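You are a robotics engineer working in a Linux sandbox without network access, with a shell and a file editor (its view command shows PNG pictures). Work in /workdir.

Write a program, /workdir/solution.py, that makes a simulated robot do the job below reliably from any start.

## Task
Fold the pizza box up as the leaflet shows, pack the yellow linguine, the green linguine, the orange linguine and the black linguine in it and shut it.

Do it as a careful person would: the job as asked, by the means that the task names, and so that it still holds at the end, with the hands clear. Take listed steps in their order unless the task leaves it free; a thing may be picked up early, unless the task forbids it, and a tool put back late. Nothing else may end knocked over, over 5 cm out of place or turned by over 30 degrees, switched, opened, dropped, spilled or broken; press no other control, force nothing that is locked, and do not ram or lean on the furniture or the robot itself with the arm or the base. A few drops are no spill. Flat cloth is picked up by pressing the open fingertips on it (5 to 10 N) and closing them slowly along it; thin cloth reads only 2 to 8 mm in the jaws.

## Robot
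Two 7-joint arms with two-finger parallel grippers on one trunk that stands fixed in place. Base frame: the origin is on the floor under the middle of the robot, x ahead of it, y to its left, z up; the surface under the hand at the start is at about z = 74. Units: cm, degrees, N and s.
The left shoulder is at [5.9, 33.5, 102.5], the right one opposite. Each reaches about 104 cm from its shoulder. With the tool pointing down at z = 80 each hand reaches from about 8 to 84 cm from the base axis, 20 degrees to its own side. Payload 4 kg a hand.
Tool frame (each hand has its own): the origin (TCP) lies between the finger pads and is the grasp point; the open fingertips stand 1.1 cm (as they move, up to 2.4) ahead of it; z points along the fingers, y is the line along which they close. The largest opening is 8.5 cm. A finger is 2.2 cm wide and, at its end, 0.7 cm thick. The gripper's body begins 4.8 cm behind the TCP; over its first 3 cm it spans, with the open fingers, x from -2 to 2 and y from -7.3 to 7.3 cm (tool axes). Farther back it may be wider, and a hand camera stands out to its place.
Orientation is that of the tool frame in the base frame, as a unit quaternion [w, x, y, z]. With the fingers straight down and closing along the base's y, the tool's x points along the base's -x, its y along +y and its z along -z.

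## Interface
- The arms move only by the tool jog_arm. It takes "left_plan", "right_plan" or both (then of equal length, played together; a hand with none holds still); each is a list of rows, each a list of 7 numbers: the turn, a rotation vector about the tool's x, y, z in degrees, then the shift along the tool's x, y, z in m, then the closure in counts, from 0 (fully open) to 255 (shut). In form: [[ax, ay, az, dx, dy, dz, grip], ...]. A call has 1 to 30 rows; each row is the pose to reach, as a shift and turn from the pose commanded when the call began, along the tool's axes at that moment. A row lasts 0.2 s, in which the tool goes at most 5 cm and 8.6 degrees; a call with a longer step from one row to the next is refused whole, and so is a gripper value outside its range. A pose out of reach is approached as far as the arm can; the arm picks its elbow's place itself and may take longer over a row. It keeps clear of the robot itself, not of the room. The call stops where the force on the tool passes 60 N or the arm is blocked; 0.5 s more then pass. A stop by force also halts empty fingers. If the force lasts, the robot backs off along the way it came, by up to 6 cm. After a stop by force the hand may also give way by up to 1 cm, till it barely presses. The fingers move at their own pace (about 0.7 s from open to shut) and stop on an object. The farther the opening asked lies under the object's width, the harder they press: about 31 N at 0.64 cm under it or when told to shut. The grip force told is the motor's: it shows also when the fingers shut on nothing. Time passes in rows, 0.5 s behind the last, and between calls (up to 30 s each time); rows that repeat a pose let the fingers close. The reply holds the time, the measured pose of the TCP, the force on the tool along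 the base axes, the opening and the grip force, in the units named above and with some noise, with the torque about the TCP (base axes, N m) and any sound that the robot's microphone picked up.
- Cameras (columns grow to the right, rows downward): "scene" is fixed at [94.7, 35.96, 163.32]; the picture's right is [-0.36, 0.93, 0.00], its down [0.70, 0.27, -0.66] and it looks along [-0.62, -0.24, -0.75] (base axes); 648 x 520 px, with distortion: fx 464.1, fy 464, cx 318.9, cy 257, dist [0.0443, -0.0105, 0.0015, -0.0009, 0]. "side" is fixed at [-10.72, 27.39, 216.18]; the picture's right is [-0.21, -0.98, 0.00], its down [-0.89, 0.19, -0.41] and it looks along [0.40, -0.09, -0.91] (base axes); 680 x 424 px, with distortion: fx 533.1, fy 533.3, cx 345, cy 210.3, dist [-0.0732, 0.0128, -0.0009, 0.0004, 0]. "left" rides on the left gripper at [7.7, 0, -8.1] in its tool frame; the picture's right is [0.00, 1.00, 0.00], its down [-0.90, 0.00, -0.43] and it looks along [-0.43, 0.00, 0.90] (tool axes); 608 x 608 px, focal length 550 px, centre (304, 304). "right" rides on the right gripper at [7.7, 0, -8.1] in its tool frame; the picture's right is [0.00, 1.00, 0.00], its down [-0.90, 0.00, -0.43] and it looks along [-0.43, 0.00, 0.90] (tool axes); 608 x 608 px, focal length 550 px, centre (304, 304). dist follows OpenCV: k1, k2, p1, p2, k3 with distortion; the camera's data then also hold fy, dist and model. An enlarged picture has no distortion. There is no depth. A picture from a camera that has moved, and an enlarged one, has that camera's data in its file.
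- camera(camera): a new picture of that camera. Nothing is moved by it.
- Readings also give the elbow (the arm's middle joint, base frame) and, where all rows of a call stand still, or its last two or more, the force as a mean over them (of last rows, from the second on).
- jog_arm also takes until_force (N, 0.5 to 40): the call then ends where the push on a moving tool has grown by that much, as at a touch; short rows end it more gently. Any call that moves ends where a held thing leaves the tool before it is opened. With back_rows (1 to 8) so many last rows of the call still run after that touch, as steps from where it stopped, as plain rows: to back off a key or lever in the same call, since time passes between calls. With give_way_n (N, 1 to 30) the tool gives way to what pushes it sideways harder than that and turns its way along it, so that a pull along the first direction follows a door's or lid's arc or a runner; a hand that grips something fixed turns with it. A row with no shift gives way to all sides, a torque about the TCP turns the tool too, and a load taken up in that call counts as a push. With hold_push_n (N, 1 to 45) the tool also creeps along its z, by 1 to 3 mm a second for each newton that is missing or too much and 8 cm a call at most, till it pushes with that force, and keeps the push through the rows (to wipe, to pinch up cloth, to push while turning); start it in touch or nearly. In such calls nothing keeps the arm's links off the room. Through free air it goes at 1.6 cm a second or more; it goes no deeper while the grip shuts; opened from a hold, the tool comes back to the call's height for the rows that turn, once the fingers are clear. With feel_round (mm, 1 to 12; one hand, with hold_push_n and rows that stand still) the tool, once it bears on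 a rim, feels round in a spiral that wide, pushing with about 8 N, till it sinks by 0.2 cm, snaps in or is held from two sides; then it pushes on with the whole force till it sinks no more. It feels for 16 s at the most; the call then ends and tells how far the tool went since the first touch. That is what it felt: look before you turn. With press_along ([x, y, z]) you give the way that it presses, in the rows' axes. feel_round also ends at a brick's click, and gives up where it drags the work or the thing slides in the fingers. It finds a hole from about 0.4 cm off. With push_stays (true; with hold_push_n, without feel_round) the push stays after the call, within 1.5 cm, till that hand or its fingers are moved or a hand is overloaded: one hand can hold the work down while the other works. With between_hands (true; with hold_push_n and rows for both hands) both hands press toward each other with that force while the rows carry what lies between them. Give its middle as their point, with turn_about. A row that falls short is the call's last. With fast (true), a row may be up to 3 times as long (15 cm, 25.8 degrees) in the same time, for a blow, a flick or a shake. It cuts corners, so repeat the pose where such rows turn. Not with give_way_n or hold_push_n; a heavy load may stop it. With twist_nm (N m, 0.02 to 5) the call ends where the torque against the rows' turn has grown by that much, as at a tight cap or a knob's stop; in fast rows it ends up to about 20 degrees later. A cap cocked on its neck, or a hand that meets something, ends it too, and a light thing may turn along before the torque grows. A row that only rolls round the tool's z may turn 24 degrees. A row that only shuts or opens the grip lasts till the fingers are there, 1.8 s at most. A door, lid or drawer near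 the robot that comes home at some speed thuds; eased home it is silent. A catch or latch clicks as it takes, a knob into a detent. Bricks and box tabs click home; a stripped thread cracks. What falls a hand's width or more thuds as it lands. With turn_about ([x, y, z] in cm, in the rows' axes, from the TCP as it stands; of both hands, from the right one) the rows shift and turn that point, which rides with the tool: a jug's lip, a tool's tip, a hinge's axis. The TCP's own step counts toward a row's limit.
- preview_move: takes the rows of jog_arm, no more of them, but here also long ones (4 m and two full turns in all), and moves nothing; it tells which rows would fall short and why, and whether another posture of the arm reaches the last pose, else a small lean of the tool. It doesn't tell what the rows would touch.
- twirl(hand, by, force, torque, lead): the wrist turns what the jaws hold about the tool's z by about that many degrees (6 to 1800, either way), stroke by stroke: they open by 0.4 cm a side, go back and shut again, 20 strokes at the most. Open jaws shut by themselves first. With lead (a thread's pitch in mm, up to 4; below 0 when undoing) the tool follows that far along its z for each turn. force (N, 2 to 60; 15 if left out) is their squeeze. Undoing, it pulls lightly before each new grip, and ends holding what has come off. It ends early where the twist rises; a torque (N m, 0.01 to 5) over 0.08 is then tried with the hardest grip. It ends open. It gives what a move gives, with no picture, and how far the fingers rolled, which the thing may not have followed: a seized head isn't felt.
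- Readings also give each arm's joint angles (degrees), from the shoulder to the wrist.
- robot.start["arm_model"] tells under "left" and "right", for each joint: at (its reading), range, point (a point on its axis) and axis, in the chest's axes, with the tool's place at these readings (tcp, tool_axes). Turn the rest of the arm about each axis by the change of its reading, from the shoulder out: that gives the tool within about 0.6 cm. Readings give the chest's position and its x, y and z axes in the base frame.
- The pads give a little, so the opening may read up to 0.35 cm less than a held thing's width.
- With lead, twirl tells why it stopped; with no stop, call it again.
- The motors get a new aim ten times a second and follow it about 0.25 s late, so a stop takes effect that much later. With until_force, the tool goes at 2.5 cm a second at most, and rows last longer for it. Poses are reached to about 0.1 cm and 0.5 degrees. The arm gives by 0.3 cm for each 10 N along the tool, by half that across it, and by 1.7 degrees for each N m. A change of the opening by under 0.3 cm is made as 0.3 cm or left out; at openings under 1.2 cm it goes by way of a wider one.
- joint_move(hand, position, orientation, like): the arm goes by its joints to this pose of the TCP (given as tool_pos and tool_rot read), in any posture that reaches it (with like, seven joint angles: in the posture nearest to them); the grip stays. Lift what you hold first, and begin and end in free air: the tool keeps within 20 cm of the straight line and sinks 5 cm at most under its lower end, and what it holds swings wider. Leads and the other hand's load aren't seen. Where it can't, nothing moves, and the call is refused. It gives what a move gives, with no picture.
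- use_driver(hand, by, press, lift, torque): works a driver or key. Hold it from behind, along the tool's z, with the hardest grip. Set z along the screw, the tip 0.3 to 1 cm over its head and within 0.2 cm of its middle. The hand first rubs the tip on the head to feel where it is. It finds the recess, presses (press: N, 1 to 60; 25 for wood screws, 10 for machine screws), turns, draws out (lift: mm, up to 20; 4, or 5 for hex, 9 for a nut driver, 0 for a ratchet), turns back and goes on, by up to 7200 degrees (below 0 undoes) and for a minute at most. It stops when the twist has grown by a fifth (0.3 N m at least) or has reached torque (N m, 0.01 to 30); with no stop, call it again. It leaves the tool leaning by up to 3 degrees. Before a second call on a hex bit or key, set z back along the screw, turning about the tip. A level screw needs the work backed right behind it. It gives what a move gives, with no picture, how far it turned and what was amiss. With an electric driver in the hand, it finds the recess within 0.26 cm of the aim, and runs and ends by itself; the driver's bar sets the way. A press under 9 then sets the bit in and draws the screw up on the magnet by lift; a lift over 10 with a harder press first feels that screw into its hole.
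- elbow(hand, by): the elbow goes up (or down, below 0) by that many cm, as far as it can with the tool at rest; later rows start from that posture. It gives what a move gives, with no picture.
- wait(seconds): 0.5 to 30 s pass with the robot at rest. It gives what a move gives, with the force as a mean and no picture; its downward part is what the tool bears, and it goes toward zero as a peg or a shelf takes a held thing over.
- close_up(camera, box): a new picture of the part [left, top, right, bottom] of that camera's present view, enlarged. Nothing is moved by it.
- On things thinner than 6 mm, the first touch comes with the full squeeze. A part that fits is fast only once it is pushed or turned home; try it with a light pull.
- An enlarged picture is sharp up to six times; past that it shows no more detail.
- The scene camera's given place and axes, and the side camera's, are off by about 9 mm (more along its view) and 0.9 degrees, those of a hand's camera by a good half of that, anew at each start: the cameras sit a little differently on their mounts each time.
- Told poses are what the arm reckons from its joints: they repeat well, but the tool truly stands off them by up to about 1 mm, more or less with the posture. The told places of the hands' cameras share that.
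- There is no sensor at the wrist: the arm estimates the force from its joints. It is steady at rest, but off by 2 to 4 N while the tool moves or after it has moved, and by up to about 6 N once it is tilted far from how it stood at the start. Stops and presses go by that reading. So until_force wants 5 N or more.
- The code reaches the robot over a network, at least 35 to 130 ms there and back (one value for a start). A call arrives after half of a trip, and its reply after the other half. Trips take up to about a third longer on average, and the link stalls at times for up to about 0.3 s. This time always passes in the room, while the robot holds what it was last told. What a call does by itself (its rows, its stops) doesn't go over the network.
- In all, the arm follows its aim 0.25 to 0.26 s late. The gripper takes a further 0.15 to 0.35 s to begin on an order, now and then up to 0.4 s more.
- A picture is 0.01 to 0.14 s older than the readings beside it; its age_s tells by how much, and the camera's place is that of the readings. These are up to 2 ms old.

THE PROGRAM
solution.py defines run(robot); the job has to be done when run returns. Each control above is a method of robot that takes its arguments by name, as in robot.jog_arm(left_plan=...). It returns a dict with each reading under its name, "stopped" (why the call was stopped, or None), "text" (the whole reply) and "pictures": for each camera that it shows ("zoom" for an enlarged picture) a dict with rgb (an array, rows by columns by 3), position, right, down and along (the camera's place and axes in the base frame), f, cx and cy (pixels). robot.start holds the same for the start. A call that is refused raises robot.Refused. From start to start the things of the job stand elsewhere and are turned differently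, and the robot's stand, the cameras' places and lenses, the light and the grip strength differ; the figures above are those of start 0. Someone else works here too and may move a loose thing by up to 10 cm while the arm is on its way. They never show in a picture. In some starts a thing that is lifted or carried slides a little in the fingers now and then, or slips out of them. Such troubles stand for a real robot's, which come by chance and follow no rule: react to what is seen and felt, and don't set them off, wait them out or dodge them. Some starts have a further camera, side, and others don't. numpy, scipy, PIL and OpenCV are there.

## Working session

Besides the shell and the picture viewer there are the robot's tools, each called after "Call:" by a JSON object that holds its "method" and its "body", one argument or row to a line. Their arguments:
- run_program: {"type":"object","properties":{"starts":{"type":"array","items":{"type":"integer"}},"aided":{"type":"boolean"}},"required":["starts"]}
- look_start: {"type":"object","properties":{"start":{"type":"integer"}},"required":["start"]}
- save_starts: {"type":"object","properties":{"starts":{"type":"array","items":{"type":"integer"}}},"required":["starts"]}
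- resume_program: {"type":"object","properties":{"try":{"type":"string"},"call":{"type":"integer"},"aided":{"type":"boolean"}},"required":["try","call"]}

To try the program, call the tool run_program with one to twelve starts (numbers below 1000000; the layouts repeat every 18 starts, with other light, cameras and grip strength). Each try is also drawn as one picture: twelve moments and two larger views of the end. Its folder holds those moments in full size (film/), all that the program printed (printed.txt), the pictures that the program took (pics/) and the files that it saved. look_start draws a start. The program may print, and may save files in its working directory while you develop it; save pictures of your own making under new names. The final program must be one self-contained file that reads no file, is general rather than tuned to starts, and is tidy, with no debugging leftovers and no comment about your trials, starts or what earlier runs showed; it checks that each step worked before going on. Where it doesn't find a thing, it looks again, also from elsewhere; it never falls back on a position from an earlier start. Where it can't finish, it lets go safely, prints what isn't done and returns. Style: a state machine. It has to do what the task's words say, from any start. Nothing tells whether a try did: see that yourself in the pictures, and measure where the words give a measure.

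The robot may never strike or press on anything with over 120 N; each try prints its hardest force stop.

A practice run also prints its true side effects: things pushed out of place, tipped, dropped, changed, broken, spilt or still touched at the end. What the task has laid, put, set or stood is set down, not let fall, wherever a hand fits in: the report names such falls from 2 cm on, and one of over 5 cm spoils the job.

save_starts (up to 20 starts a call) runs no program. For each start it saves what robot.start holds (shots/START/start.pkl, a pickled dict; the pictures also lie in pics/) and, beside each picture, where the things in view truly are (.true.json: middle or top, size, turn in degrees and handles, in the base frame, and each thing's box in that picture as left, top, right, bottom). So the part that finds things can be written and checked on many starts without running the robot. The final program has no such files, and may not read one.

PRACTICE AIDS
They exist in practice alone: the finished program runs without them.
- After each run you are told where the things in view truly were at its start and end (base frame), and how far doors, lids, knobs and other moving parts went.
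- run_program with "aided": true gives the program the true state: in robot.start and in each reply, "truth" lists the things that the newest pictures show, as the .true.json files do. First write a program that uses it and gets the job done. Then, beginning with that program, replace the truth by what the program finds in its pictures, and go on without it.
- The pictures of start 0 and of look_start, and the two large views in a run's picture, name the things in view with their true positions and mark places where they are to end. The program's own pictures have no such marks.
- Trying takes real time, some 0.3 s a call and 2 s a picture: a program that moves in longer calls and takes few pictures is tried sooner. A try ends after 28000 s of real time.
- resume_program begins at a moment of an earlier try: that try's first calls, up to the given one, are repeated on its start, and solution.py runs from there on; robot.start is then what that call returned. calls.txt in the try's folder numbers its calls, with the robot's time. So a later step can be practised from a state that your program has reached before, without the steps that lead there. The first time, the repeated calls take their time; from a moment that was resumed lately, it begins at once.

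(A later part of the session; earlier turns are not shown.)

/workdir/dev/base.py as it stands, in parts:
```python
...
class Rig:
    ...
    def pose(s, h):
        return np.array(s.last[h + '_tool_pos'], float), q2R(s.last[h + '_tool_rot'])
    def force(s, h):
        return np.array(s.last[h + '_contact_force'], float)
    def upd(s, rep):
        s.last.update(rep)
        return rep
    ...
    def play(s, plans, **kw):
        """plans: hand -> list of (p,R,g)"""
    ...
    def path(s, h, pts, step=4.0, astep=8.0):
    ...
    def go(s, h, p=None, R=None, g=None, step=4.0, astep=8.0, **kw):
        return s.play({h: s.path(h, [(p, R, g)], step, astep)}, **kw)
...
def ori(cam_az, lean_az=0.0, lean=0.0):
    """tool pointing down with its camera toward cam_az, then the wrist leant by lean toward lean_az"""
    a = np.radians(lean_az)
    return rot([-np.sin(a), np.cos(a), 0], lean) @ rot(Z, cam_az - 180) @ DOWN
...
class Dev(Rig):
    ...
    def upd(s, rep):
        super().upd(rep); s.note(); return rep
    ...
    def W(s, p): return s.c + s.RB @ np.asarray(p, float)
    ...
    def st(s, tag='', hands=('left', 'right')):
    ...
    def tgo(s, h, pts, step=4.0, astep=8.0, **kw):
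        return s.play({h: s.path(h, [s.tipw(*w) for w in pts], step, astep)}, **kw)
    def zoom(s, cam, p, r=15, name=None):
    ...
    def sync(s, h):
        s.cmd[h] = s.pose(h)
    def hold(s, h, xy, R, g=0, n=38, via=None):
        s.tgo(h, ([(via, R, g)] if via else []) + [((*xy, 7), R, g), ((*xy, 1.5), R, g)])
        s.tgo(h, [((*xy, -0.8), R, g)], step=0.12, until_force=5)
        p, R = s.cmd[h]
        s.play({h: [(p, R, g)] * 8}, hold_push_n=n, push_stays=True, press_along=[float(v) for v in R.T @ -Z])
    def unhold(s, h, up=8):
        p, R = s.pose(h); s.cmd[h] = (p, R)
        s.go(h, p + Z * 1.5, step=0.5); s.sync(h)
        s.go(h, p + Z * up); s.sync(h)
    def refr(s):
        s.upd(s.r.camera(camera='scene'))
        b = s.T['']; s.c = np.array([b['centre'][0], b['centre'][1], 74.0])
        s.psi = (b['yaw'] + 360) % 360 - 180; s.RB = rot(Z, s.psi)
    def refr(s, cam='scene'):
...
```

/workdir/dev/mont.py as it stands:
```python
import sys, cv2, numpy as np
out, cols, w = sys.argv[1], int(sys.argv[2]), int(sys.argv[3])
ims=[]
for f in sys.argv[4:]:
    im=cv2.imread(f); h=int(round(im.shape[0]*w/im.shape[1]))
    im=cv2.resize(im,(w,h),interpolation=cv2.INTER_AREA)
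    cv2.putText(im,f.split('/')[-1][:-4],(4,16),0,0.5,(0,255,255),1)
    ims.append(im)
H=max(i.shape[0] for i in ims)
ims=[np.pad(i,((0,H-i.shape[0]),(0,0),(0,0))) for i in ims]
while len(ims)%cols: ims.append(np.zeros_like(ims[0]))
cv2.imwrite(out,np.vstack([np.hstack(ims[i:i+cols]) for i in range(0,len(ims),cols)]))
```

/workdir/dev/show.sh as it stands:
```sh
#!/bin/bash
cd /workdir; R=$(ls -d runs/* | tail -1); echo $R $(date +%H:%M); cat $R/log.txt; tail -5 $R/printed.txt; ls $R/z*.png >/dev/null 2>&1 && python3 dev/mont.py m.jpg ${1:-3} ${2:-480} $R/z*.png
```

Call:
{"method": "resume_program", "body": {
  "try": "034_start15",
  "call": 220,
  "aided": true
}}

```text
start 15: the program ran to its end; ended at 482 s after 57 calls; force stops 0; side effects: none; picture: runs/037_start15/film.png
truly, at the start (base frame, cm): pizza box middle [44.5, -15.8, 74.1], turned -179.0 degrees; linguine middle [49.5, 26.0, 76.5], turned -114.0 degrees; pizza box inside top [44.6, -15.9, 74.3], turned -179.0 degrees; linguine middle [46.0, 18.2, 76.5], turned -44.0 degrees; linguine middle [57.9, 22.2, 76.5], turned 26.0 degrees; linguine middle [54.3, 14.4, 76.5], turned 96.0 degrees; pizza box left side middle [54.9, -15.5, 74.1], turned to 0.0 degrees (shut 90.0, open 0.0); pizza box left back ear middle [55.1, -26.3, 74.1], turned to 0.0 degrees (shut 90.0, open 0.0); pasta nest board middle [51.9, 20.2, 74.5], turned 66.0 degrees; pizza box back wall middle [44.8, -26.6, 74.1], turned to -0.0 degrees (shut 90.0, open 0.0); pizza box left front ear middle [54.6, -4.5, 74.1], turned to -0.0 degrees (shut 90.0, open 0.0); pizza box front wall middle [44.3, -4.9, 74.1], turned to -0.0 degrees (shut 90.0, open 0.0); pizza box leaflet middle [75.2, -27.2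, 87.3], turned -73.0 degrees; pizza box wall top middle [44.2, -2.5, 74.1], turned to -0.0 degrees (shut 90.0, open 0.0); pizza box right side middle [34.2, -16.0, 74.1], turned to 0.0 degrees (shut 90.0, open 0.0); pizza box inner wall middle [44.2, 0.0, 74.1], turned to 0.0 degrees (shut 90.0, open 0.0)
truly, at the end (base frame, cm): pizza box middle [45.6, -16.7, 74.2], turned -178.0 degrees; linguine middle [49.5, 26.0, 76.5], turned -114.0 degrees; pizza box inside top [45.6, -16.8, 74.3], turned -178.0 degrees; linguine middle [46.0, 18.2, 76.5], turned -44.0 degrees; linguine middle [57.9, 22.2, 76.5], turned 26.0 degrees; linguine middle [54.3, 14.4, 76.5], turned 96.0 degrees; pizza box back wall middle [46.0, -27.5, 74.2], turned to -0.0 degrees (shut 90.0, open 0.0); pizza box lid middle [46.4, -37.8, 74.1], turned to 0.0 degrees (shut 90.0, open 0.0); pizza box left back ear middle [51.7, -25.1, 76.4], turned to 81.8 degrees (shut 90.0, open 0.0); pizza box right back ear middle [40.2, -25.4, 76.4], turned to 85.9 degrees (shut 90.0, open 0.0); pizza box left lid wing middle [53.8, -37.8, 75.8], turned to 100.0 degrees (shut 90.0, open 0.0); pizza box right lid wing middle [38.9, -38.3, 75.8], turned to 97.6 degrees (shut 90.0, open 0.0); pizza box lid flap middle [46.7, -45.5, 75.8], turned to 102.2 degrees (shut 90.0, open 0.0); pizza box left side middle [53.8, -16.4, 76.3], turned to 88.5 degrees (shut 90.0, open 0.0); pizza box right side middle [37.4, -17.0, 76.3], turned to 88.5 degrees (shut 90.0, open 0.0); pizza box wall top middle [45.3, -8.3, 78.5], turned to 80.1 degrees (shut 90.0, open 0.0)
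truly, parts that move: pizza box left side turns from 90 (shut) to 0 (open) degrees: 0 at the start, 0 to 88.6 on the way, 88.5 at the end; pizza box left back ear turns from 90 (shut) to 0 (open) degrees: 0 at the start, 0 to 81.8 on the way, 81.8 at the end; pizza box back wall turns from 90 (shut) to 0 (open) degrees: -0 at the start, -0.1 to -0 on the way, -0 at the end; pizza box left front ear turns from 90 (shut) to 0 (open) degrees: -0 at the start, -0 to -0 on the way, -0 at the end; pizza box front wall turns from 90 (shut) to 0 (open) degrees: -0 at the start, -0 to -0 on the way, -0 at the end; pizza box wall top turns from 90 (shut) to 0 (open) degrees: -0 at the start, -0 to 80.3 on the way, 80.1 at the end; pizza box right side turns from 90 (shut) to 0 (open) degrees: 0 at the start, 0 to 88.6 on the way, 88.5 at the end; pizza box inner wall turns from 90 (shut) to 0 (open) degrees: 0 at the start, 0 to 98.8 on the way, 98.8 at the end
```

```bash
cd /workdir && dev/show.sh 3 480 | sed -E 's/(IW|LBE|RBE|LS|RS|WT|FW|RFE|LFE)=[0-9]+ //g'; tail -2 runs/037*/calls.txt
```

```text
runs/037_start15 17:56
s t=410 LLW=78 LF=82 RLW=80 box=[-0.0,-0.0,0.2],2,0 |l [-0.01,-18.68,7.56] F[0,5,1] |r [-7.92,-33.22,11.89] F[1,0,1]
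STOP stopped in row 14 (left hand): the force on the tool changed by as muc
-0.8,2.2 t=421 LLW=78 LF=82 RLW=122 box=[-0.0,0.0,0.2],2,0 |r [-7.21,-23.84,2.28] F[-3,0,1]
-1.6,1.9 t=423 LLW=78 LF=82 RLW=137 box=[-0.0,0.1,0.2],2,0 |r [-6.39,-23.92,1.96] F[-4,2,2]
-2.2,1.5 t=424 LLW=78 LF=82 RLW=151 box=[-0.0,-0.0,0.1],2,0 |r [-5.69,-23.94,1.62] F[-4,1,2]
-2.5,1.1 t=425 LLW=78 LF=82 RLW=162 box=[-0.0,-0.0,0.2],2,0 |r [-5.25,-23.94,1.23] F[-3,1,4]
-2.5,0.8 t=426 LLW=78 LF=82 RLW=166 box=[-0.0,-0.0,0.2],2,0 |r [-5.14,-23.97,1.0] F[0,2,6]
-2.5,0.5 t=427 LLW=78 LF=82 RLW=172 box=[-0.0,-0.0,0.2],2,0 |r [-5.1,-23.97,0.67] F[1,2,4]
off t=435 LLW=78 LF=82 RLW=98 box=[-0.0,0.0,0.2],2,0
-0.8,2.2 t=442 LLW=78 LF=128 RLW=98 box=[0.0,0.0,0.2],2,0 |r [0.03,-28.39,2.25] F[0,-2,1]
-1.6,1.9 t=443 LLW=78 LF=140 RLW=98 box=[0.0,0.0,0.2],2,0 |r [-0.0,-27.66,1.98] F[0,-2,2]
-2.2,1.5 t=444 LLW=78 LF=152 RLW=98 box=[0.0,0.0,0.2],2,0 |r [0.01,-27.04,1.62] F[1,-1,3]
-2.5,1.1 t=445 LLW=78 LF=162 RLW=98 box=[0.0,0.0,0.2],2,0 |r [-0.03,-26.75,1.19] F[1,-2,4]
-2.5,0.8 t=446 LLW=78 LF=167 RLW=98 box=[0.0,0.0,0.2],2,0 |r [-0.04,-26.66,0.97] F[2,1,5]
-2.5,0.5 t=447 LLW=78 LF=172 RLW=98 box=[0.0,0.0,0.2],2,0 |r [-0.06,-26.61,0.67] F[0,1,6]
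off t=455 LLW=78 LF=102 RLW=98 box=[0.0,0.0,0.2],2,0
-0.8,2.2 t=462 LLW=126 LF=102 RLW=98 box=[0.0,0.0,0.2],2,0 |r [6.95,-23.95,2.32] F[4,0,0]
-1.6,1.9 t=464 LLW=136 LF=102 RLW=98 box=[0.0,0.0,0.2],2,0 |r [6.27,-23.97,2.11] F[4,0,3]
-2.2,1.5 t=465 LLW=149 LF=102 RLW=98 box=[0.0,0.0,0.2],2,0 |r [5.58,-23.97,1.79] F[4,0,3]
-2.5,1.1 t=466 LLW=157 LF=102 RLW=98 box=[0.0,0.0,0.2],2,0 |r [5.37,-23.96,1.42] F[3,0,5]
-2.5,0.8 t=467 LLW=163 LF=102 RLW=98 box=[0.0,0.0,0.2],2,0 |r [5.26,-23.97,1.14] F[0,2,5]
-2.5,0.5 t=467 LLW=170 LF=102 RLW=98 box=[0.0,0.0,0.2],2,0 |r [5.12,-23.96,0.75] F[-1,0,6]
off t=476 LLW=100 LF=102 RLW=98 box=[0.0,0.0,0.2],2,0
end t=482 LLW=100 LF=102 RLW=98 box=[-0.0,0.0,0.2],2,0 |l [0.03,-17.46,10.63] F[1,3,1] |r [-7.84,-33.14,12.07] F[0,1,2]
276 481.7 s jog_arm
277 481.9 s camera
```

```bash
cd /workdir
cat > dev/e2.py <<'E'
u = lambda a: np.array([0, -np.cos(np.radians(a)), np.sin(np.radians(a))])
def chain(al, be, ga, d):
    return np.array([0, -8.6, 0.15]) + 4.3 * u(al) + 16.3 * u(al + be) + d * u(al + be + ga), al + be + ga
def run(robot):
    g = Dev(robot); g.refr(); g.st('s')
    RL = ori(270, 90, 45)
    g.tgo('left', [((0, 4, 12), RL, 255), ((0, 7.7, 8), RL, 255), ((0, 7.7, 5.6), RL, 255)])
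    g.hold('left', (0, 1), RL, g=255, n=20); g.refr(); g.st('held')
    def fw(al, be, ga, G):
        p, a = chain(al, be, ga, 1.5)
        R = g.RB @ ori(180, 90, a - 90)
        return (g.W(p) - R[:, 2] * 2.4, R, G)
    p, R, _ = fw(0, 0, 100, 150)
    g.play({'right': g.path('right', [(p + Z * 9, R, 150), (p + Z * 3, R, 150), (p, R, 150)], 3)})
    g.play({'right': [(p, R, 255)] * 4}); g.refr(); g.st(f'pinch w={g.last["right_grip_width"]}')
    for seg in ([(10, 4, 98), (20, 7, 96), (30, 9, 92)], [(40, 10, 88), (50, 10, 84)], [(40, 8, 88), (25, 4, 98)]):
        g.play({'right': g.path('right', [fw(*a, 255) for a in seg], 1.5, 4)}); g.refr(); g.st(f'{seg[-1]} w={g.last["right_grip_width"]}')
    p, R = g.cmd['right']
    g.play({'right': [(p, R, 150)] * 3})
    g.go('right', p - R[:, 2] * 6); g.refr(); g.st('rel')
    def lw(th, lean, r=13.0, off=0.0):
        al = min(th, 90)
        R = ori(90, 270, lean); n = u(th - 90)
        p = np.array([0, -8.6, 0.15]) + 4.3 * u(al) + r * u(th) + n * (0.15 + 1.1 * abs(R[:, 0] @ n) + off)
        return (g.W(p) - g.RB @ R[:, 2] * 2.41, g.RB @ R, 255)
    g.tgo('right', [((0, -32, 20), ori(150, 270, 10), 255), ((0, -35, 14), ori(110, 270, 40), 255), ((0, -33, 5), ori(90, 270, 65), 255)])
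    g.play({'right': g.path('right', [lw(14, 65, r=15, off=0.5)], 2)}); g.refr(); g.st('under')
    g.zoom('scene', g.W((0, -20, 6)), 18)
    for seg in ([(25, 65, 15), (40, 62, 14), (50, 60), (60, 58)], [(70, 55), (80, 52), (90, 50), (100, 48)]):
        g.play({'right': g.path('right', [lw(*a) for a in seg], 1.5, 4)}); g.refr(); g.st(f'{seg[-1]}')
    g.upd(g.r.wait(seconds=5))
    g.play({'right': g.path('right', [lw(*a) for a in [(90, 50), (75, 55), (60, 58), (45, 60), (35, 60)]], 2.5, 6)}); g.refr(); g.st('rest')
    g.unhold('left', 8); g.sync('left'); g.refr(); g.st('free')
E
cat dev/base.py dev/e2.py > solution.py
```

```text
(no output)
```

Call:
{"method": "resume_program", "body": {
  "try": "037_start15",
  "call": 277,
  "aided": true
}}

```text
start 15: the program ran to its end; ended at 530 s after 32 calls; force stops 0; side effects: none; picture: runs/038_start15/film.png
truly, at the start (base frame, cm): pizza box middle [44.5, -15.8, 74.1], turned -179.0 degrees; linguine middle [49.5, 26.0, 76.5], turned -114.0 degrees; pizza box inside top [44.6, -15.9, 74.3], turned -179.0 degrees; linguine middle [46.0, 18.2, 76.5], turned -44.0 degrees; linguine middle [57.9, 22.2, 76.5], turned 26.0 degrees; linguine middle [54.3, 14.4, 76.5], turned 96.0 degrees; pizza box left side middle [54.9, -15.5, 74.1], turned to 0.0 degrees (shut 90.0, open 0.0); pizza box left back ear middle [55.1, -26.3, 74.1], turned to 0.0 degrees (shut 90.0, open 0.0); pasta nest board middle [51.9, 20.2, 74.5], turned 66.0 degrees; pizza box back wall middle [44.8, -26.6, 74.1], turned to -0.0 degrees (shut 90.0, open 0.0); pizza box left front ear middle [54.6, -4.5, 74.1], turned to -0.0 degrees (shut 90.0, open 0.0); pizza box front wall middle [44.3, -4.9, 74.1],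 turned to -0.0 degrees (shut 90.0, open 0.0); pizza box leaflet middle [75.2, -27.2, 87.3], turned -73.0 degrees; pizza box wall top middle [44.2, -2.5, 74.1], turned to -0.0 degrees (shut 90.0, open 0.0); pizza box right side middle [34.2, -16.0, 74.1], turned to 0.0 degrees (shut 90.0, open 0.0); pizza box inner wall middle [44.2, 0.0, 74.1], turned to 0.0 degrees (shut 90.0, open 0.0)
truly, at the end (base frame, cm): pizza box middle [45.7, -16.2, 74.1], turned -178.0 degrees; linguine middle [49.5, 26.0, 76.5], turned -114.0 degrees; pizza box inside top [45.8, -16.4, 74.3], turned -178.0 degrees; linguine middle [46.0, 18.2, 76.5], turned -44.0 degrees; linguine middle [57.9, 22.2, 76.5], turned 26.0 degrees; linguine middle [54.3, 14.4, 76.5], turned 96.0 degrees; pizza box lid flap middle [46.5, -38.0, 88.6], turned to 102.6 degrees (shut 90.0, open 0.0); pizza box lid middle [46.4, -34.2, 81.6], turned to 33.1 degrees (shut 90.0, open 0.0); pizza box wall top middle [45.4, -7.9, 78.5], turned to 79.9 degrees (shut 90.0, open 0.0); pizza box inner wall middle [45.5, -8.2, 76.5], turned to 99.0 degrees (shut 90.0, open 0.0); pizza box front wall middle [45.4, -7.5, 76.3], turned to 89.4 degrees (shut 90.0, open 0.0); pizza box right lid wing middle [38.9, -33.4, 82.9], turned to 97.5 degrees (shut 90.0, open 0.0); pizza box left lid wing middle [53.8, -32.9, 82.9], turned to 100.0 degrees (shut 90.0, open 0.0); pizza box left front ear middle [50.9, -7.7, 76.4], turned to 89.5 degrees (shut 90.0, open 0.0); pizza box right front ear middle [40.0, -8.1, 76.4], turned to 89.5 degrees (shut 90.0, open 0.0); pizza box left side middle [53.9, -15.9, 76.3], turned to 88.5 degrees (shut 90.0, open 0.0)
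truly, parts that move: pizza box left side turns from 90 (shut) to 0 (open) degrees: 0 at the start, 0 to 88.6 on the way, 88.5 at the end; pizza box left back ear turns from 90 (shut) to 0 (open) degrees: 0 at the start, 0 to 85 on the way, 82.2 at the end; pizza box back wall turns from 90 (shut) to 0 (open) degrees: -0 at the start, -0.1 to 11.8 on the way, 11.8 at the end; pizza box left front ear turns from 90 (shut) to 0 (open) degrees: -0 at the start, -0 to 89.5 on the way, 89.5 at the end; pizza box front wall turns from 90 (shut) to 0 (open) degrees: -0 at the start, -0 to 89.4 on the way, 89.4 at the end; pizza box wall top turns from 90 (shut) to 0 (open) degrees: -0 at the start, -0 to 80.3 on the way, 79.9 at the end; pizza box right side turns from 90 (shut) to 0 (open) degrees: 0 at the start, 0 to 88.6 on the way, 88.5 at the end; pizza box inner wall turns from 90 (shut) to 0 (open) degrees: 0 at the start, 0 to 99 on the way, 99 at the end
```

```bash
cd /workdir && dev/show.sh 3 480 | sed -E 's/(LBE|RBE|LS|RS|RFE|LFE)=[0-9]+ //g'; tail -2 runs/038*/calls.txt
```

```text
runs/038_start15 17:59
s t=482 LLW=100 LF=102 RLW=98 WT=80 box=[-0.0,0.0,0.2],2,0 |l [0.07,-17.42,10.64] F[1,3,1] |r [-7.84,-33.14,12.06] F[0,1,2]
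STOP stopped in row 13 (left hand): the force on the tool changed by as muc
held t=491 FW=89 IW=99 LF=102 RLW=98 WT=80 box=[-0.0,-0.0,0.1],2,0 |l [0.01,0.86,1.08] F[-2,9,20] |r [-7.85,-33.14,12.08] F[1,1,1]
pinch w=0.29 t=497 FW=89 IW=99 LLW=100 LF=100 RLW=98 WT=80 box=[-0.0,0.0,0.1],2,0 |l [0.02,0.83,1.08] F[-2,8,20] |r [-0.04,-28.99,1.68] F[-1,-2,1]
(30, 9, 92) w=0.29 t=500 FW=89 IW=99 LLW=100 L=16 LF=90 RLW=98 WT=80 box=[0.0,0.0,0.1],2,0 |l [0.0,0.82,1.08] F[-2,8,19] |r [-0.09,-23.96,13.7] F[-1,0,0]
(50, 10, 84) w=0.29 t=502 FW=89 IW=99 LLW=100 L=15 LF=83 RLW=98 WT=80 box=[0.0,-0.0,0.1],2,0 |l [0.03,0.85,1.08] F[-1,7,19] |r [-0.12,-18.25,18.42] F[0,0,1]
(25, 4, 98) w=0.29 t=505 FW=89 IW=99 LLW=100 L=6 LF=98 RLW=98 WT=80 box=[-0.0,-0.0,0.1],2,0 |l [0.0,0.84,1.08] F[-1,7,19] |r [-0.1,-25.86,11.12] F[2,-2,1]
rel t=508 BW=12 FW=89 IW=99 L=1 LF=98 WT=80 box=[-0.0,-0.0,0.1],2,0 |l [0.03,0.83,1.06] F[-1,7,19] |r [-0.18,-22.21,15.95] F[0,0,1]
under t=513 FW=89 IW=99 L=1 LF=121 RLW=98 WT=80 box=[0.0,0.0,0.1],2,0 |l [0.05,0.57,1.06] F[-1,11,20] |r [-0.02,-29.26,3.33] F[1,-15,4]
(60, 58) t=517 FW=89 IW=99 LLW=100 L=44 LF=103 RLW=98 WT=80 box=[-0.0,0.0,0.1],2,0 |l [0.04,0.43,1.05] F[0,10,20] |r [-0.22,-18.26,14.61] F[2,1,1]
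(100, 48) t=520 FW=89 IW=99 LLW=100 L=67 LF=103 RLW=98 WT=80 box=[-0.0,0.1,0.1],2,0 |l [0.03,0.43,1.07] F[0,9,19] |r [-0.1,-7.02,17.47] F[1,-1,2]
rest t=528 FW=89 IW=99 LLW=100 L=33 LF=103 RLW=98 WT=80 box=[-0.0,0.0,0.1],2,0 |l [0.05,0.41,1.06] F[0,8,19] |r [-0.19,-23.48,9.02] F[0,1,0]
free t=530 FW=89 IW=99 LLW=100 L=33 LF=103 RLW=98 WT=80 box=[-0.0,0.0,0.1],2,0 |l [0.18,0.43,9.19] F[1,4,1] |r [-0.08,-23.45,9.02] F[0,1,0]
308 530.0 s jog_arm
309 530.1 s camera
```

```bash
cd /workdir && cat > dev/e2.py <<'E'
u = lambda a: np.array([0, -np.cos(np.radians(a)), np.sin(np.radians(a))])
def chain(al, be, ga, d, ex=0):
    return np.array([0, -8.6, 0.15]) + 4.3 * u(al) + (16.3 + ex) * u(al + be) + d * u(al + be + ga), al + be + ga
def run(robot):
    g = Dev(robot); g.refr(); g.st('s')
    RL = ori(270, 90, 45)
    g.tgo('left', [((0, -10, 13), RL, 255)])
    g.hold('left', (0, 1), RL, g=255, n=20, via=(0, 1, 12)); g.refr(); g.st('held')
    def fw(al, ga, G):
        p, a = chain(al, 0, ga, 1.5, 0.25 * min(al / 15, 1))
        R = g.RB @ ori(180, 90, a - 90)
        return (g.W(p) - R[:, 2] * 2.4, R, G)
    p, R, _ = fw(0, 98, 150)
    g.play({'right': g.path('right', [(p + Z * 9, R, 150), (p + Z * 3, R, 150), (p, R, 150)], 3)})
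    g.play({'right': [(p, R, 255)] * 4}); g.refr(); g.st(f'pinch w={g.last["right_grip_width"]}')
    for seg in ([(10, 96), (20, 94), (30, 92)], [(40, 90), (50, 88), (60, 86), (68, 84)]):
        g.play({'right': g.path('right', [fw(*a, 255) for a in seg], 1.5, 4)}); g.refr(); g.st(f'{seg[-1]} w={g.last["right_grip_width"]}')
    g.upd(g.r.wait(seconds=2))
    g.play({'right': g.path('right', [fw(*a, 255) for a in [(58, 90), (48, 96), (40, 100), (32, 104)]], 1.5, 4)}); g.refr(); g.st('down')
    p, R = g.cmd['right']
    g.play({'right': [(p, R, 150)] * 3})
    g.go('right', p - R[:, 2] * 6); g.refr(); g.st('rel')
    def lw(th, lean, r=13.0, off=0.0):
        al = min(th, 90)
        R = ori(90, 270, lean); n = u(th - 90)
        p = np.array([0, -8.6, 0.15]) + 4.3 * u(al) + r * u(th) + n * (0.15 + 1.1 * abs(R[:, 0] @ n) + off)
        return (g.W(p) - g.RB @ R[:, 2] * 2.41, g.RB @ R, 255)
    g.tgo('right', [((0, -32, 22), ori(150, 270, 10), 255), ((0, -35, 14), ori(110, 270, 40), 255), ((0, -33, 4.5), ori(90, 270, 68), 255)])
    g.play({'right': g.path('right', [lw(16, 68, r=13, off=0.3)], 2)}); g.refr(); g.st('under')
    for seg in ([(25, 66), (40, 62), (50, 60), (60, 58)], [(70, 55), (80, 52), (90, 50), (98, 48)]):
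        g.play({'right': g.path('right', [lw(*a) for a in seg], 1.5, 4)}); g.refr(); g.st(f'{seg[-1]}')
    g.upd(g.r.wait(seconds=5))
    g.play({'right': g.path('right', [lw(*a) for a in [(90, 50), (75, 55), (60, 58), (45, 60), (35, 60)]], 2.5, 6)}); g.refr(); g.st('rest')
    g.unhold('left', 8); g.sync('left'); g.refr(); g.st('free')
    g.tgo('left', [((0, 7.7, 9), RL, 255), ((0, 7.7, 5.6), RL, 255)])
    g.tgo('left', [((0, 7.7, 3.5), RL, 255)], step=0.1, until_force=5); g.st('touch')
    p, R = g.cmd['left']
    g.play({'left': [(p, R, 255)] * 8}, hold_push_n=12, push_stays=True, press_along=[float(v) for v in R.T @ -Z]); g.refr(); g.st('held')
    for seg in ([(40, 60), (50, 60), (60, 58), (70, 55), (80, 52), (90, 50)], [(100, 48), (110, 45), (120, 42)], [(130, 40), (140, 38)]):
        g.play({'right': g.path('right', [lw(*a) for a in seg], 1.5, 4)}); g.refr(); g.st(f'{seg[-1]}')
    p, R = g.pose('left'); g.sync('left')
    g.go('left', p + Z * 0.8, step=0.5); g.sync('left'); g.go('left', p - R[:, 2] * 8); g.refr(); g.st('left off')
    for th in (150, 160, 165, 169, 173, 177, 180, 182):
        g.play({'right': g.path('right', [lw(th, 35)], 0.4, 4)}); g.refr(); g.st(f'{th}', ('right',))
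        if th in (165, 173): g.zoom('scene', g.W((0, 2, 6)), 13)
    g.zoom('scene', g.W((0, 0, 6)), 14)
    g.upd(g.r.wait(seconds=5))
    g.go('right', g.cmd['right'][0] + Z * 14, step=1); g.refr(); g.st('up')
    g.upd(g.r.wait(seconds=5)); g.refr(); g.st('up')
    g.zoom('scene', g.W((0, 0, 6)), 14)
E
cat dev/base.py dev/e2.py > solution.py
```

```text
(no output)
```

Call:
{"method": "resume_program", "body": {
  "try": "037_start15",
  "call": 277,
  "aided": true
}}

```text
start 15: the program ran to its end; ended at 580 s after 70 calls; force stops 0; side effects: none; picture: runs/039_start15/film.png
truly, at the start (base frame, cm): pizza box middle [44.5, -15.8, 74.1], turned -179.0 degrees; linguine middle [49.5, 26.0, 76.5], turned -114.0 degrees; pizza box inside top [44.6, -15.9, 74.3], turned -179.0 degrees; linguine middle [46.0, 18.2, 76.5], turned -44.0 degrees; linguine middle [57.9, 22.2, 76.5], turned 26.0 degrees; linguine middle [54.3, 14.4, 76.5], turned 96.0 degrees; pizza box left side middle [54.9, -15.5, 74.1], turned to 0.0 degrees (shut 90.0, open 0.0); pizza box left back ear middle [55.1, -26.3, 74.1], turned to 0.0 degrees (shut 90.0, open 0.0); pasta nest board middle [51.9, 20.2, 74.5], turned 66.0 degrees; pizza box back wall middle [44.8, -26.6, 74.1], turned to -0.0 degrees (shut 90.0, open 0.0); pizza box left front ear middle [54.6, -4.5, 74.1], turned to -0.0 degrees (shut 90.0, open 0.0); pizza box front wall middle [44.3, -4.9, 74.1], turned to -0.0 degrees (shut 90.0, open 0.0); pizza box leaflet middle [75.2, -27.2, 87.3], turned -73.0 degrees; pizza box wall top middle [44.2, -2.5, 74.1], turned to -0.0 degrees (shut 90.0, open 0.0); pizza box right side middle [34.2, -16.0, 74.1], turned to 0.0 degrees (shut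 90.0, open 0.0); pizza box inner wall middle [44.2, 0.0, 74.1], turned to 0.0 degrees (shut 90.0, open 0.0)
truly, at the end (base frame, cm): pizza box middle [45.5, -11.8, 74.1], turned -178.0 degrees; linguine middle [49.5, 26.0, 76.5], turned -114.0 degrees; linguine middle [46.0, 18.2, 76.5], turned -44.0 degrees; linguine middle [57.9, 22.2, 76.5], turned 26.0 degrees; linguine middle [54.3, 14.4, 76.5], turned 96.0 degrees; pizza box wall top middle [45.1, -3.4, 78.5], turned to 79.8 degrees (shut 90.0, open 0.0); pizza box lid flap middle [45.7, -17.6, 92.5], turned to 101.3 degrees (shut 90.0, open 0.0); pizza box inner wall middle [45.1, -3.8, 76.5], turned to 99.1 degrees (shut 90.0, open 0.0); pizza box front wall middle [45.1, -3.1, 76.3], turned to 89.4 degrees (shut 90.0, open 0.0); pizza box right front ear middle [39.7, -3.7, 76.3], turned to 89.5 degrees (shut 90.0, open 0.0); pizza box lid middle [45.9, -21.1, 85.4], turned to 53.7 degrees (shut 90.0, open 0.0); pizza box right lid wing middle [38.3, -19.8, 85.3], turned to 97.5 degrees (shut 90.0, open 0.0); pizza box left lid wing middle [53.2, -19.2, 85.3], turned to 99.9 degrees (shut 90.0, open 0.0); pizza box right side middle [37.3, -12.1, 76.3], turned to 89.1 degrees (shut 90.0, open 0.0); pizza box left side middle [53.7, -11.4, 76.3], turned to 89.1 degrees (shut 90.0, open 0.0); pizza box right back ear middle [40.1, -20.5, 76.3], turned to 86.5 degrees (shut 90.0, open 0.0)
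truly, parts that move: pizza box left side turns from 90 (shut) to 0 (open) degrees: 0 at the start, 0 to 89.1 on the way, 89.1 at the end; pizza box left back ear turns from 90 (shut) to 0 (open) degrees: 0 at the start, 0 to 89.5 on the way, 84 at the end; pizza box back wall turns from 90 (shut) to 0 (open) degrees: -0 at the start, -0 to 90.6 on the way, 90.6 at the end; pizza box left front ear turns from 90 (shut) to 0 (open) degrees: -0 at the start, -0 to -0 on the way, -0 at the end; pizza box front wall turns from 90 (shut) to 0 (open) degrees: -0 at the start, -0 to 90.2 on the way, 89.4 at the end; pizza box wall top turns from 90 (shut) to 0 (open) degrees: -0 at the start, -0 to 80.1 on the way, 79.8 at the end; pizza box right side turns from 90 (shut) to 0 (open) degrees: 0 at the start, 0 to 89.1 on the way, 89.1 at the end; pizza box inner wall turns from 90 (shut) to 0 (open) degrees: 0 at the start, 0 to 99.1 on the way, 99.1 at the end
```

```bash
cd /workdir && dev/show.sh 4 400 | sed -E 's/(LBE|RBE|LS|RS|RFE|LFE)=[0-9]+ //g'; tail -2 runs/039*/calls.txt
```

```text
runs/039_start15 18:02
s t=482 LLW=100 LF=102 RLW=98 WT=80 box=[-0.0,0.0,0.2],2,0 |l [0.07,-17.42,10.64] F[1,3,1] |r [-7.84,-33.14,12.06] F[0,1,2]
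STOP stopped in row 13 (left hand): the force on the tool changed by as muc
held t=491 FW=89 IW=99 LF=102 RLW=98 WT=80 box=[-0.0,-0.0,0.1],2,0 |l [0.06,0.89,1.05] F[-4,9,19] |r [-7.85,-33.17,12.07] F[0,1,1]
pinch w=0.29 t=497 FW=89 IW=99 LLW=100 LF=98 RLW=98 WT=80 box=[-0.0,0.0,0.1],2,0 |l [0.07,0.89,1.05] F[-3,8,19] |r [-0.15,-29.05,1.66] F[-1,-2,1]
(30, 92) w=0.29 t=500 FW=89 IW=99 LLW=100 L=11 LF=89 RLW=98 WT=80 box=[-0.0,0.0,0.1],2,0 |l [0.06,0.91,1.08] F[-2,5,19] |r [-0.12,-25.56,11.89] F[1,4,-1]
(68, 84) w=0.29 t=503 BW=61 FW=89 IW=99 LLW=100 L=8 LF=81 RLW=98 WT=80 box=[-0.0,0.0,0.2],2,0 |l [0.06,0.9,1.12] F[-2,4,21] |r [-0.17,-14.79,20.21] F[0,3,-6]
down t=508 FW=89 IW=99 LLW=100 L=1 LF=102 RLW=98 WT=80 box=[0.0,-0.0,0.1],2,0 |l [0.06,0.86,1.09] F[-1,2,19] |r [-0.17,-24.92,12.38] F[0,7,-3]
rel t=511 BW=23 FW=89 IW=99 L=-1 LF=101 WT=80 box=[0.0,-0.0,0.1],2,0 |l [0.05,0.86,1.09] F[-1,2,19] |r [-0.23,-20.71,16.51] F[0,1,1]
under t=518 FW=89 IW=99 LLW=100 L=-1 LF=101 RLW=98 WT=80 box=[0.0,-0.0,0.1],2,0 |l [0.06,0.87,1.09] F[-1,2,20] |r [0.01,-25.63,3.49] F[2,1,2]
(60, 58) t=521 FW=89 IW=99 LLW=100 L=7 LF=101 RLW=98 WT=80 box=[0.0,-0.0,0.1],2,0 |l [0.06,0.88,1.09] F[-1,2,19] |r [-0.08,-18.18,14.67] F[1,0,1]
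(98, 48) t=524 BW=89 FW=89 IW=99 LLW=100 L=9 LF=101 RLW=98 WT=80 box=[0.0,-0.0,0.1],2,0 |l [0.05,0.89,1.09] F[-1,3,19] |r [-0.12,-7.58,17.49] F[1,1,1]
rest t=532 FW=89 IW=99 LLW=100 LF=101 RLW=98 WT=80 box=[0.0,0.0,0.1],2,0 |l [0.06,0.88,1.08] F[-1,3,20] |r [-0.02,-23.48,9.14] F[0,2,2]
free t=535 FW=89 IW=99 LLW=100 LF=101 RLW=98 WT=80 box=[-0.0,0.0,0.1],3,0 |l [0.05,0.74,9.03] F[0,5,2] |r [-0.14,-23.63,9.14] F[0,2,2]
STOP stopped in row 14 (left hand): the force on the tool changed by as muc
touch t=540 BW=40 FW=89 IW=99 LLW=100 LF=101 RLW=98 WT=80 box=[-0.0,0.0,0.1],3,0 |l [0.01,7.77,5.44] F[1,4,3] |r [-0.13,-23.65,9.11] F[0,1,1]
held t=542 BW=40 FW=90 IW=99 LLW=100 LF=101 RLW=98 WT=80 box=[-0.0,0.0,0.1],2,0 |l [-0.02,7.77,5.41] F[-1,6,12] |r [-0.03,-23.62,9.12] F[0,1,1]
(90, 50) t=547 BW=85 FW=90 IW=99 LLW=100 L=6 LF=101 RLW=98 WT=80 box=[-0.0,0.1,0.2],2,0 |l [-0.04,7.78,5.4] F[-1,5,12] |r [-0.1,-9.44,17.57] F[-1,0,0]
(120, 42) t=548 BW=91 FW=90 IW=99 LLW=100 L=28 LF=101 RLW=98 WT=80 box=[-0.0,0.1,0.2],2,0 |l [-0.04,7.8,5.37] F[-1,6,11] |r [-0.12,-2.52,16.06] F[1,-1,1]
(140, 38) t=550 BW=91 FW=90 IW=99 LLW=100 L=49 LF=101 RLW=98 WT=80 box=[-0.0,0.1,0.1],2,0 |l [-0.04,7.76,5.38] F[0,5,11] |r [-0.23,1.26,13.1] F[1,0,2]
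left off t=552 BW=91 FW=89 IW=99 LLW=100 L=48 LF=101 RLW=98 WT=80 box=[-0.0,0.1,0.1],2,0 |l [-0.12,13.22,11.14] F[0,3,0] |r [-0.18,1.02,13.08] F[0,1,0]
150 t=554 BW=91 FW=89 IW=99 LLW=100 L=57 LF=101 RLW=98 WT=80 box=[-0.0,-0.0,0.1],3,0 |r [-0.16,1.87,11.29] F[-1,0,1]
160 t=556 BW=91 FW=89 IW=99 LLW=100 L=67 LF=101 RLW=98 WT=80 box=[0.0,0.1,0.1],2,0 |r [-0.15,2.54,9.39] F[1,0,2]
165 t=558 BW=91 FW=89 IW=99 LLW=100 L=72 LF=101 RLW=98 WT=80 box=[-0.0,-0.0,0.1],2,0 |r [-0.11,2.76,8.41] F[-2,0,1]
169 t=560 BW=91 FW=89 IW=99 LLW=100 L=77 LF=101 RLW=98 WT=80 box=[0.0,0.1,0.1],2,0 |r [-0.12,3.13,7.65] F[0,0,2]
173 t=561 BW=91 FW=89 IW=99 LLW=100 L=81 LF=101 RLW=98 WT=80 box=[-0.0,-0.0,0.1],2,0 |r [-0.17,3.56,6.83] F[1,1,1]
177 t=562 BW=91 FW=89 IW=99 LLW=100 L=85 LF=101 RLW=98 WT=80 box=[-0.0,0.1,0.1],2,0 |r [-0.13,3.93,6.05] F[1,1,2]
180 t=564 BW=91 FW=89 IW=99 LLW=100 L=88 LF=101 RLW=98 WT=80 box=[0.0,0.1,0.1],2,0 |r [-0.1,4.23,5.43] F[0,-1,2]
182 t=565 BW=91 FW=89 IW=99 LLW=100 L=90 LF=101 RLW=98 WT=80 box=[-0.0,-0.0,0.1],2,0 |r [-0.08,4.28,5.02] F[0,0,3]
up t=574 FW=89 IW=99 LLW=100 L=54 LF=101 RLW=98 WT=80 box=[0.0,-0.0,0.1],2,0 |l [-0.02,8.2,11.09] F[-1,3,1] |r [-0.1,4.32,18.95] F[0,1,0]
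up t=580 FW=89 IW=99 LLW=100 L=54 LF=101 RLW=98 WT=80 box=[0.0,-0.0,0.1],2,0 |l [-0.01,8.2,11.09] F[0,3,0] |r [-0.1,4.3,18.91] F[1,1,0]
346 579.9 s camera
347 580.0 s close_up
```

View /workdir/m.jpg

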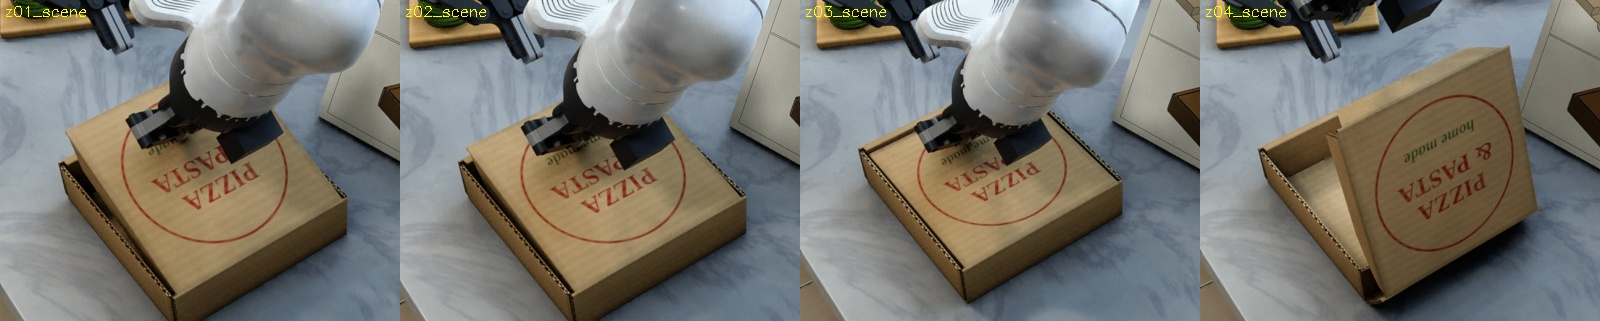

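```bash
cd /workdir && grep -n "" runs/039_start15/calls.txt | sed -n '315,347p' | awk '{printf "%s | ", $0} END {print ""}'; cat > dev/e2.py <<'E'
u = lambda a: np.array([0, -np.cos(np.radians(a)), np.sin(np.radians(a))])
def run(robot):
    g = Dev(robot); g.refr(); g.st('s')
    def lw(th, lean, r=13.0, off=0.0):
        al = min(th, 90)
        R = ori(90, 270, lean); n = u(th - 90)
        p = np.array([0, -8.6, 0.15]) + 4.3 * u(al) + r * u(th) + n * (0.15 + 1.1 * abs(R[:, 0] @ n) + off)
        return (g.W(p) - g.RB @ R[:, 2] * 2.41, g.RB @ R, 255)
    for th in (183, 184, 185, 186, 187, 188, 190):
        g.play({'right': g.path('right', [lw(th, 35)] * 3, 0.4, 4)}); g.refr(); g.st(f'{th}', ('right',))
        if np.linalg.norm(g.force('right')) > 25: break
    g.zoom('scene', g.W((0, 0, 6)), 12)
    g.upd(g.r.wait(seconds=20))
    for th in (184, 180, 176, 172):
        g.play({'right': g.path('right', [lw(th, 35)] * 3, 0.4, 4)}); g.refr(); g.st(f'{th}', ('right',))
    g.zoom('scene', g.W((0, 0, 6)), 12)
E
cat dev/base.py dev/e2.py > solution.py
```

```text
315:315 546.7 s camera | 316:316 548.5 s jog_arm | 317:317 548.6 s camera | 318:318 550.0 s jog_arm | 319:319 550.1 s camera | 320:320 551.1 s jog_arm | 321:321 552.1 s jog_arm | 322:322 552.2 s camera | 323:323 554.0 s jog_arm | 324:324 554.1 s camera | 325:325 556.1 s jog_arm | 326:326 556.3 s camera | 327:327 557.9 s jog_arm | 328:328 558.0 s camera | 329:329 558.0 s close_up | 330:330 559.5 s jog_arm | 331:331 559.6 s camera | 332:332 561.0 s jog_arm | 333:333 561.1 s camera | 334:334 561.2 s close_up | 335:335 562.5 s jog_arm | 336:336 562.6 s camera | 337:337 563.7 s jog_arm | 338:338 563.8 s camera | 339:339 564.8 s jog_arm | 340:340 564.9 s camera | 341:341 565.0 s close_up | 342:342 570.7 s wait | 343:343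 574.1 s jog_arm | 344:344 574.1 s camera | 345:345 579.8 s wait | 346:346 579.9 s camera | 347:347 580.0 s close_up | 
```

Call:
{"method": "resume_program", "body": {
  "try": "039_start15",
  "call": 340,
  "aided": true
}}

```text
start 15: the program ran to its end; ended at 602 s after 26 calls; force stops 0; side effects: pizza box lid is still touched; picture: runs/040_start15/film.png
truly, at the start (base frame, cm): pizza box middle [44.5, -15.8, 74.1], turned -179.0 degrees; linguine middle [49.5, 26.0, 76.5], turned -114.0 degrees; pizza box inside top [44.6, -15.9, 74.3], turned -179.0 degrees; linguine middle [46.0, 18.2, 76.5], turned -44.0 degrees; linguine middle [57.9, 22.2, 76.5], turned 26.0 degrees; linguine middle [54.3, 14.4, 76.5], turned 96.0 degrees; pizza box left side middle [54.9, -15.5, 74.1], turned to 0.0 degrees (shut 90.0, open 0.0); pizza box left back ear middle [55.1, -26.3, 74.1], turned to 0.0 degrees (shut 90.0, open 0.0); pasta nest board middle [51.9, 20.2, 74.5], turned 66.0 degrees; pizza box back wall middle [44.8, -26.6, 74.1], turned to -0.0 degrees (shut 90.0, open 0.0); pizza box left front ear middle [54.6, -4.5, 74.1], turned to -0.0 degrees (shut 90.0, open 0.0); pizza box front wall middle [44.3, -4.9, 74.1], turned to -0.0 degrees (shut 90.0, open 0.0); pizza box leaflet middle [75.2, -27.2, 87.3], turned -73.0 degrees; pizza box wall top middle [44.2, -2.5, 74.1], turned to -0.0 degrees (shut 90.0, open 0.0); pizza box right side middle [34.2, -16.0, 74.1], turned to 0.0 degrees (shut 90.0, open 0.0); pizza box inner wall middle [44.2, 0.0, 74.1], turned to 0.0 degrees (shut 90.0, open 0.0)
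truly, at the end (base frame, cm): pizza box middle [45.7, -11.7, 74.1], turned -177.0 degrees; linguine middle [49.5, 26.0, 76.5], turned -114.0 degrees; linguine middle [46.0, 18.2, 76.5], turned -44.0 degrees; linguine middle [57.9, 22.2, 76.5], turned 26.0 degrees; linguine middle [54.3, 14.4, 76.5], turned 96.0 degrees; pizza box lid middle [45.7, -12.5, 79.5], turned to 85.9 degrees (shut 90.0, open 0.0); pizza box lid flap middle [45.3, -4.6, 78.9], turned to 102.0 degrees (shut 90.0, open 0.0); pizza box wall top middle [45.3, -3.4, 78.5], turned to 79.8 degrees (shut 90.0, open 0.0); pizza box inner wall middle [45.3, -3.7, 76.5], turned to 99.1 degrees (shut 90.0, open 0.0); pizza box front wall middle [45.3, -3.0, 76.3], turned to 89.4 degrees (shut 90.0, open 0.0); pizza box right lid wing middle [38.3, -12.4, 78.0], turned to 101.6 degrees (shut 90.0, open 0.0); pizza box left lid wing middle [53.1, -11.7, 78.0], turned to 101.1 degrees (shut 90.0, open 0.0); pizza box right front ear middle [39.8, -3.6, 76.3], turned to 89.5 degrees (shut 90.0, open 0.0); pizza box right side middle [37.5, -12.1, 76.3], turned to 89.4 degrees (shut 90.0, open 0.0); pizza box left side middle [53.8, -11.3, 76.3], turned to 89.4 degrees (shut 90.0, open 0.0); pizza box back wall middle [46.1, -20.5, 76.3], turned to 86.4 degrees (shut 90.0, open 0.0)
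truly, parts that move: pizza box left side turns from 90 (shut) to 0 (open) degrees: 0 at the start, 0 to 89.4 on the way, 89.4 at the end; pizza box left back ear turns from 90 (shut) to 0 (open) degrees: 0 at the start, 0 to 86.1 on the way, 86.1 at the end; pizza box back wall turns from 90 (shut) to 0 (open) degrees: -0 at the start, -0 to 90.7 on the way, 86.4 at the end; pizza box left front ear turns from 90 (shut) to 0 (open) degrees: -0 at the start, -0 to -0 on the way, -0 at the end; pizza box front wall turns from 90 (shut) to 0 (open) degrees: -0 at the start, -0 to 90.2 on the way, 89.4 at the end; pizza box wall top turns from 90 (shut) to 0 (open) degrees: -0 at the start, -0 to 80.1 on the way, 79.8 at the end; pizza box right side turns from 90 (shut) to 0 (open) degrees: 0 at the start, 0 to 89.4 on the way, 89.4 at the end; pizza box inner wall turns from 90 (shut) to 0 (open) degrees: 0 at the start, 0 to 99.1 on the way, 99.1 at the end
```

```bash
cd /workdir && dev/show.sh 2 700 | sed -E 's/(LBE|RBE|RFE|LFE)=[0-9]+ //g'
```

```text
runs/040_start15 18:05
s t=565 BW=91 FW=89 IW=99 LLW=100 LS=89 L=90 LF=101 RLW=98 RS=89 WT=80 box=[-0.0,-0.0,0.1],2,0 |l [-0.04,8.19,11.1] F[-1,3,0] |r [-0.1,4.3,5.0] F[0,0,3]
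183 t=566 BW=91 FW=89 IW=99 LLW=100 LS=89 L=92 LF=101 RLW=98 RS=89 WT=80 box=[-0.0,-0.0,0.1],2,0 |r [-0.1,4.45,4.63] F[0,0,2]
184 t=568 BW=91 FW=89 IW=99 LLW=100 LS=89 L=92 LF=101 RLW=98 RS=89 WT=80 box=[-0.0,-0.0,0.1],2,0 |r [-0.12,4.46,4.61] F[0,0,7]
185 t=569 BW=91 FW=89 IW=99 LLW=100 LS=89 L=92 LF=102 RLW=98 RS=89 WT=80 box=[-0.0,-0.0,0.1],2,0 |r [-0.12,4.46,4.59] F[-2,-2,11]
186 t=570 BW=91 FW=89 IW=99 LLW=100 LS=89 L=92 LF=102 RLW=98 RS=89 WT=80 box=[-0.0,-0.0,0.1],2,0 |r [-0.11,4.47,4.61] F[-3,-2,15]
187 t=572 BW=91 FW=89 IW=99 LLW=100 LS=89 L=92 LF=102 RLW=98 RS=89 WT=80 box=[-0.0,-0.0,0.1],2,0 |r [-0.13,4.47,4.59] F[-3,-2,20]
188 t=573 BW=91 FW=89 IW=99 LLW=100 LS=89 L=92 LF=103 RLW=98 RS=89 WT=80 box=[-0.0,-0.0,0.1],2,0 |r [-0.12,4.47,4.58] F[-4,-3,24]
190 t=574 BW=91 FW=89 IW=99 LLW=100 LS=89 L=92 LF=104 RLW=98 RS=89 WT=80 box=[-0.0,-0.0,0.1],2,0 |r [-0.12,4.48,4.56] F[-6,-4,32]
184 t=597 BW=90 FW=89 IW=99 LLW=102 LS=89 L=92 LF=107 RLW=102 RS=89 WT=80 box=[0.0,-0.0,0.1],3,0 |r [-0.12,4.47,4.56] F[1,1,5]
180 t=599 BW=90 FW=89 IW=99 LLW=101 LS=89 L=91 LF=102 RLW=102 RS=89 WT=80 box=[0.0,-0.0,0.1],3,0 |r [-0.04,4.44,5.17] F[1,1,0]
176 t=600 BW=88 FW=89 IW=99 LLW=101 LS=89 L=88 LF=102 RLW=102 RS=89 WT=80 box=[0.0,-0.0,0.1],3,0 |r [-0.03,4.38,6.06] F[1,1,2]
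172 t=602 BW=86 FW=89 IW=99 LLW=101 LS=89 L=86 LF=102 RLW=102 RS=89 WT=80 box=[0.0,0.0,0.1],3,0 |r [-0.05,4.29,6.87] F[-1,0,1]
```

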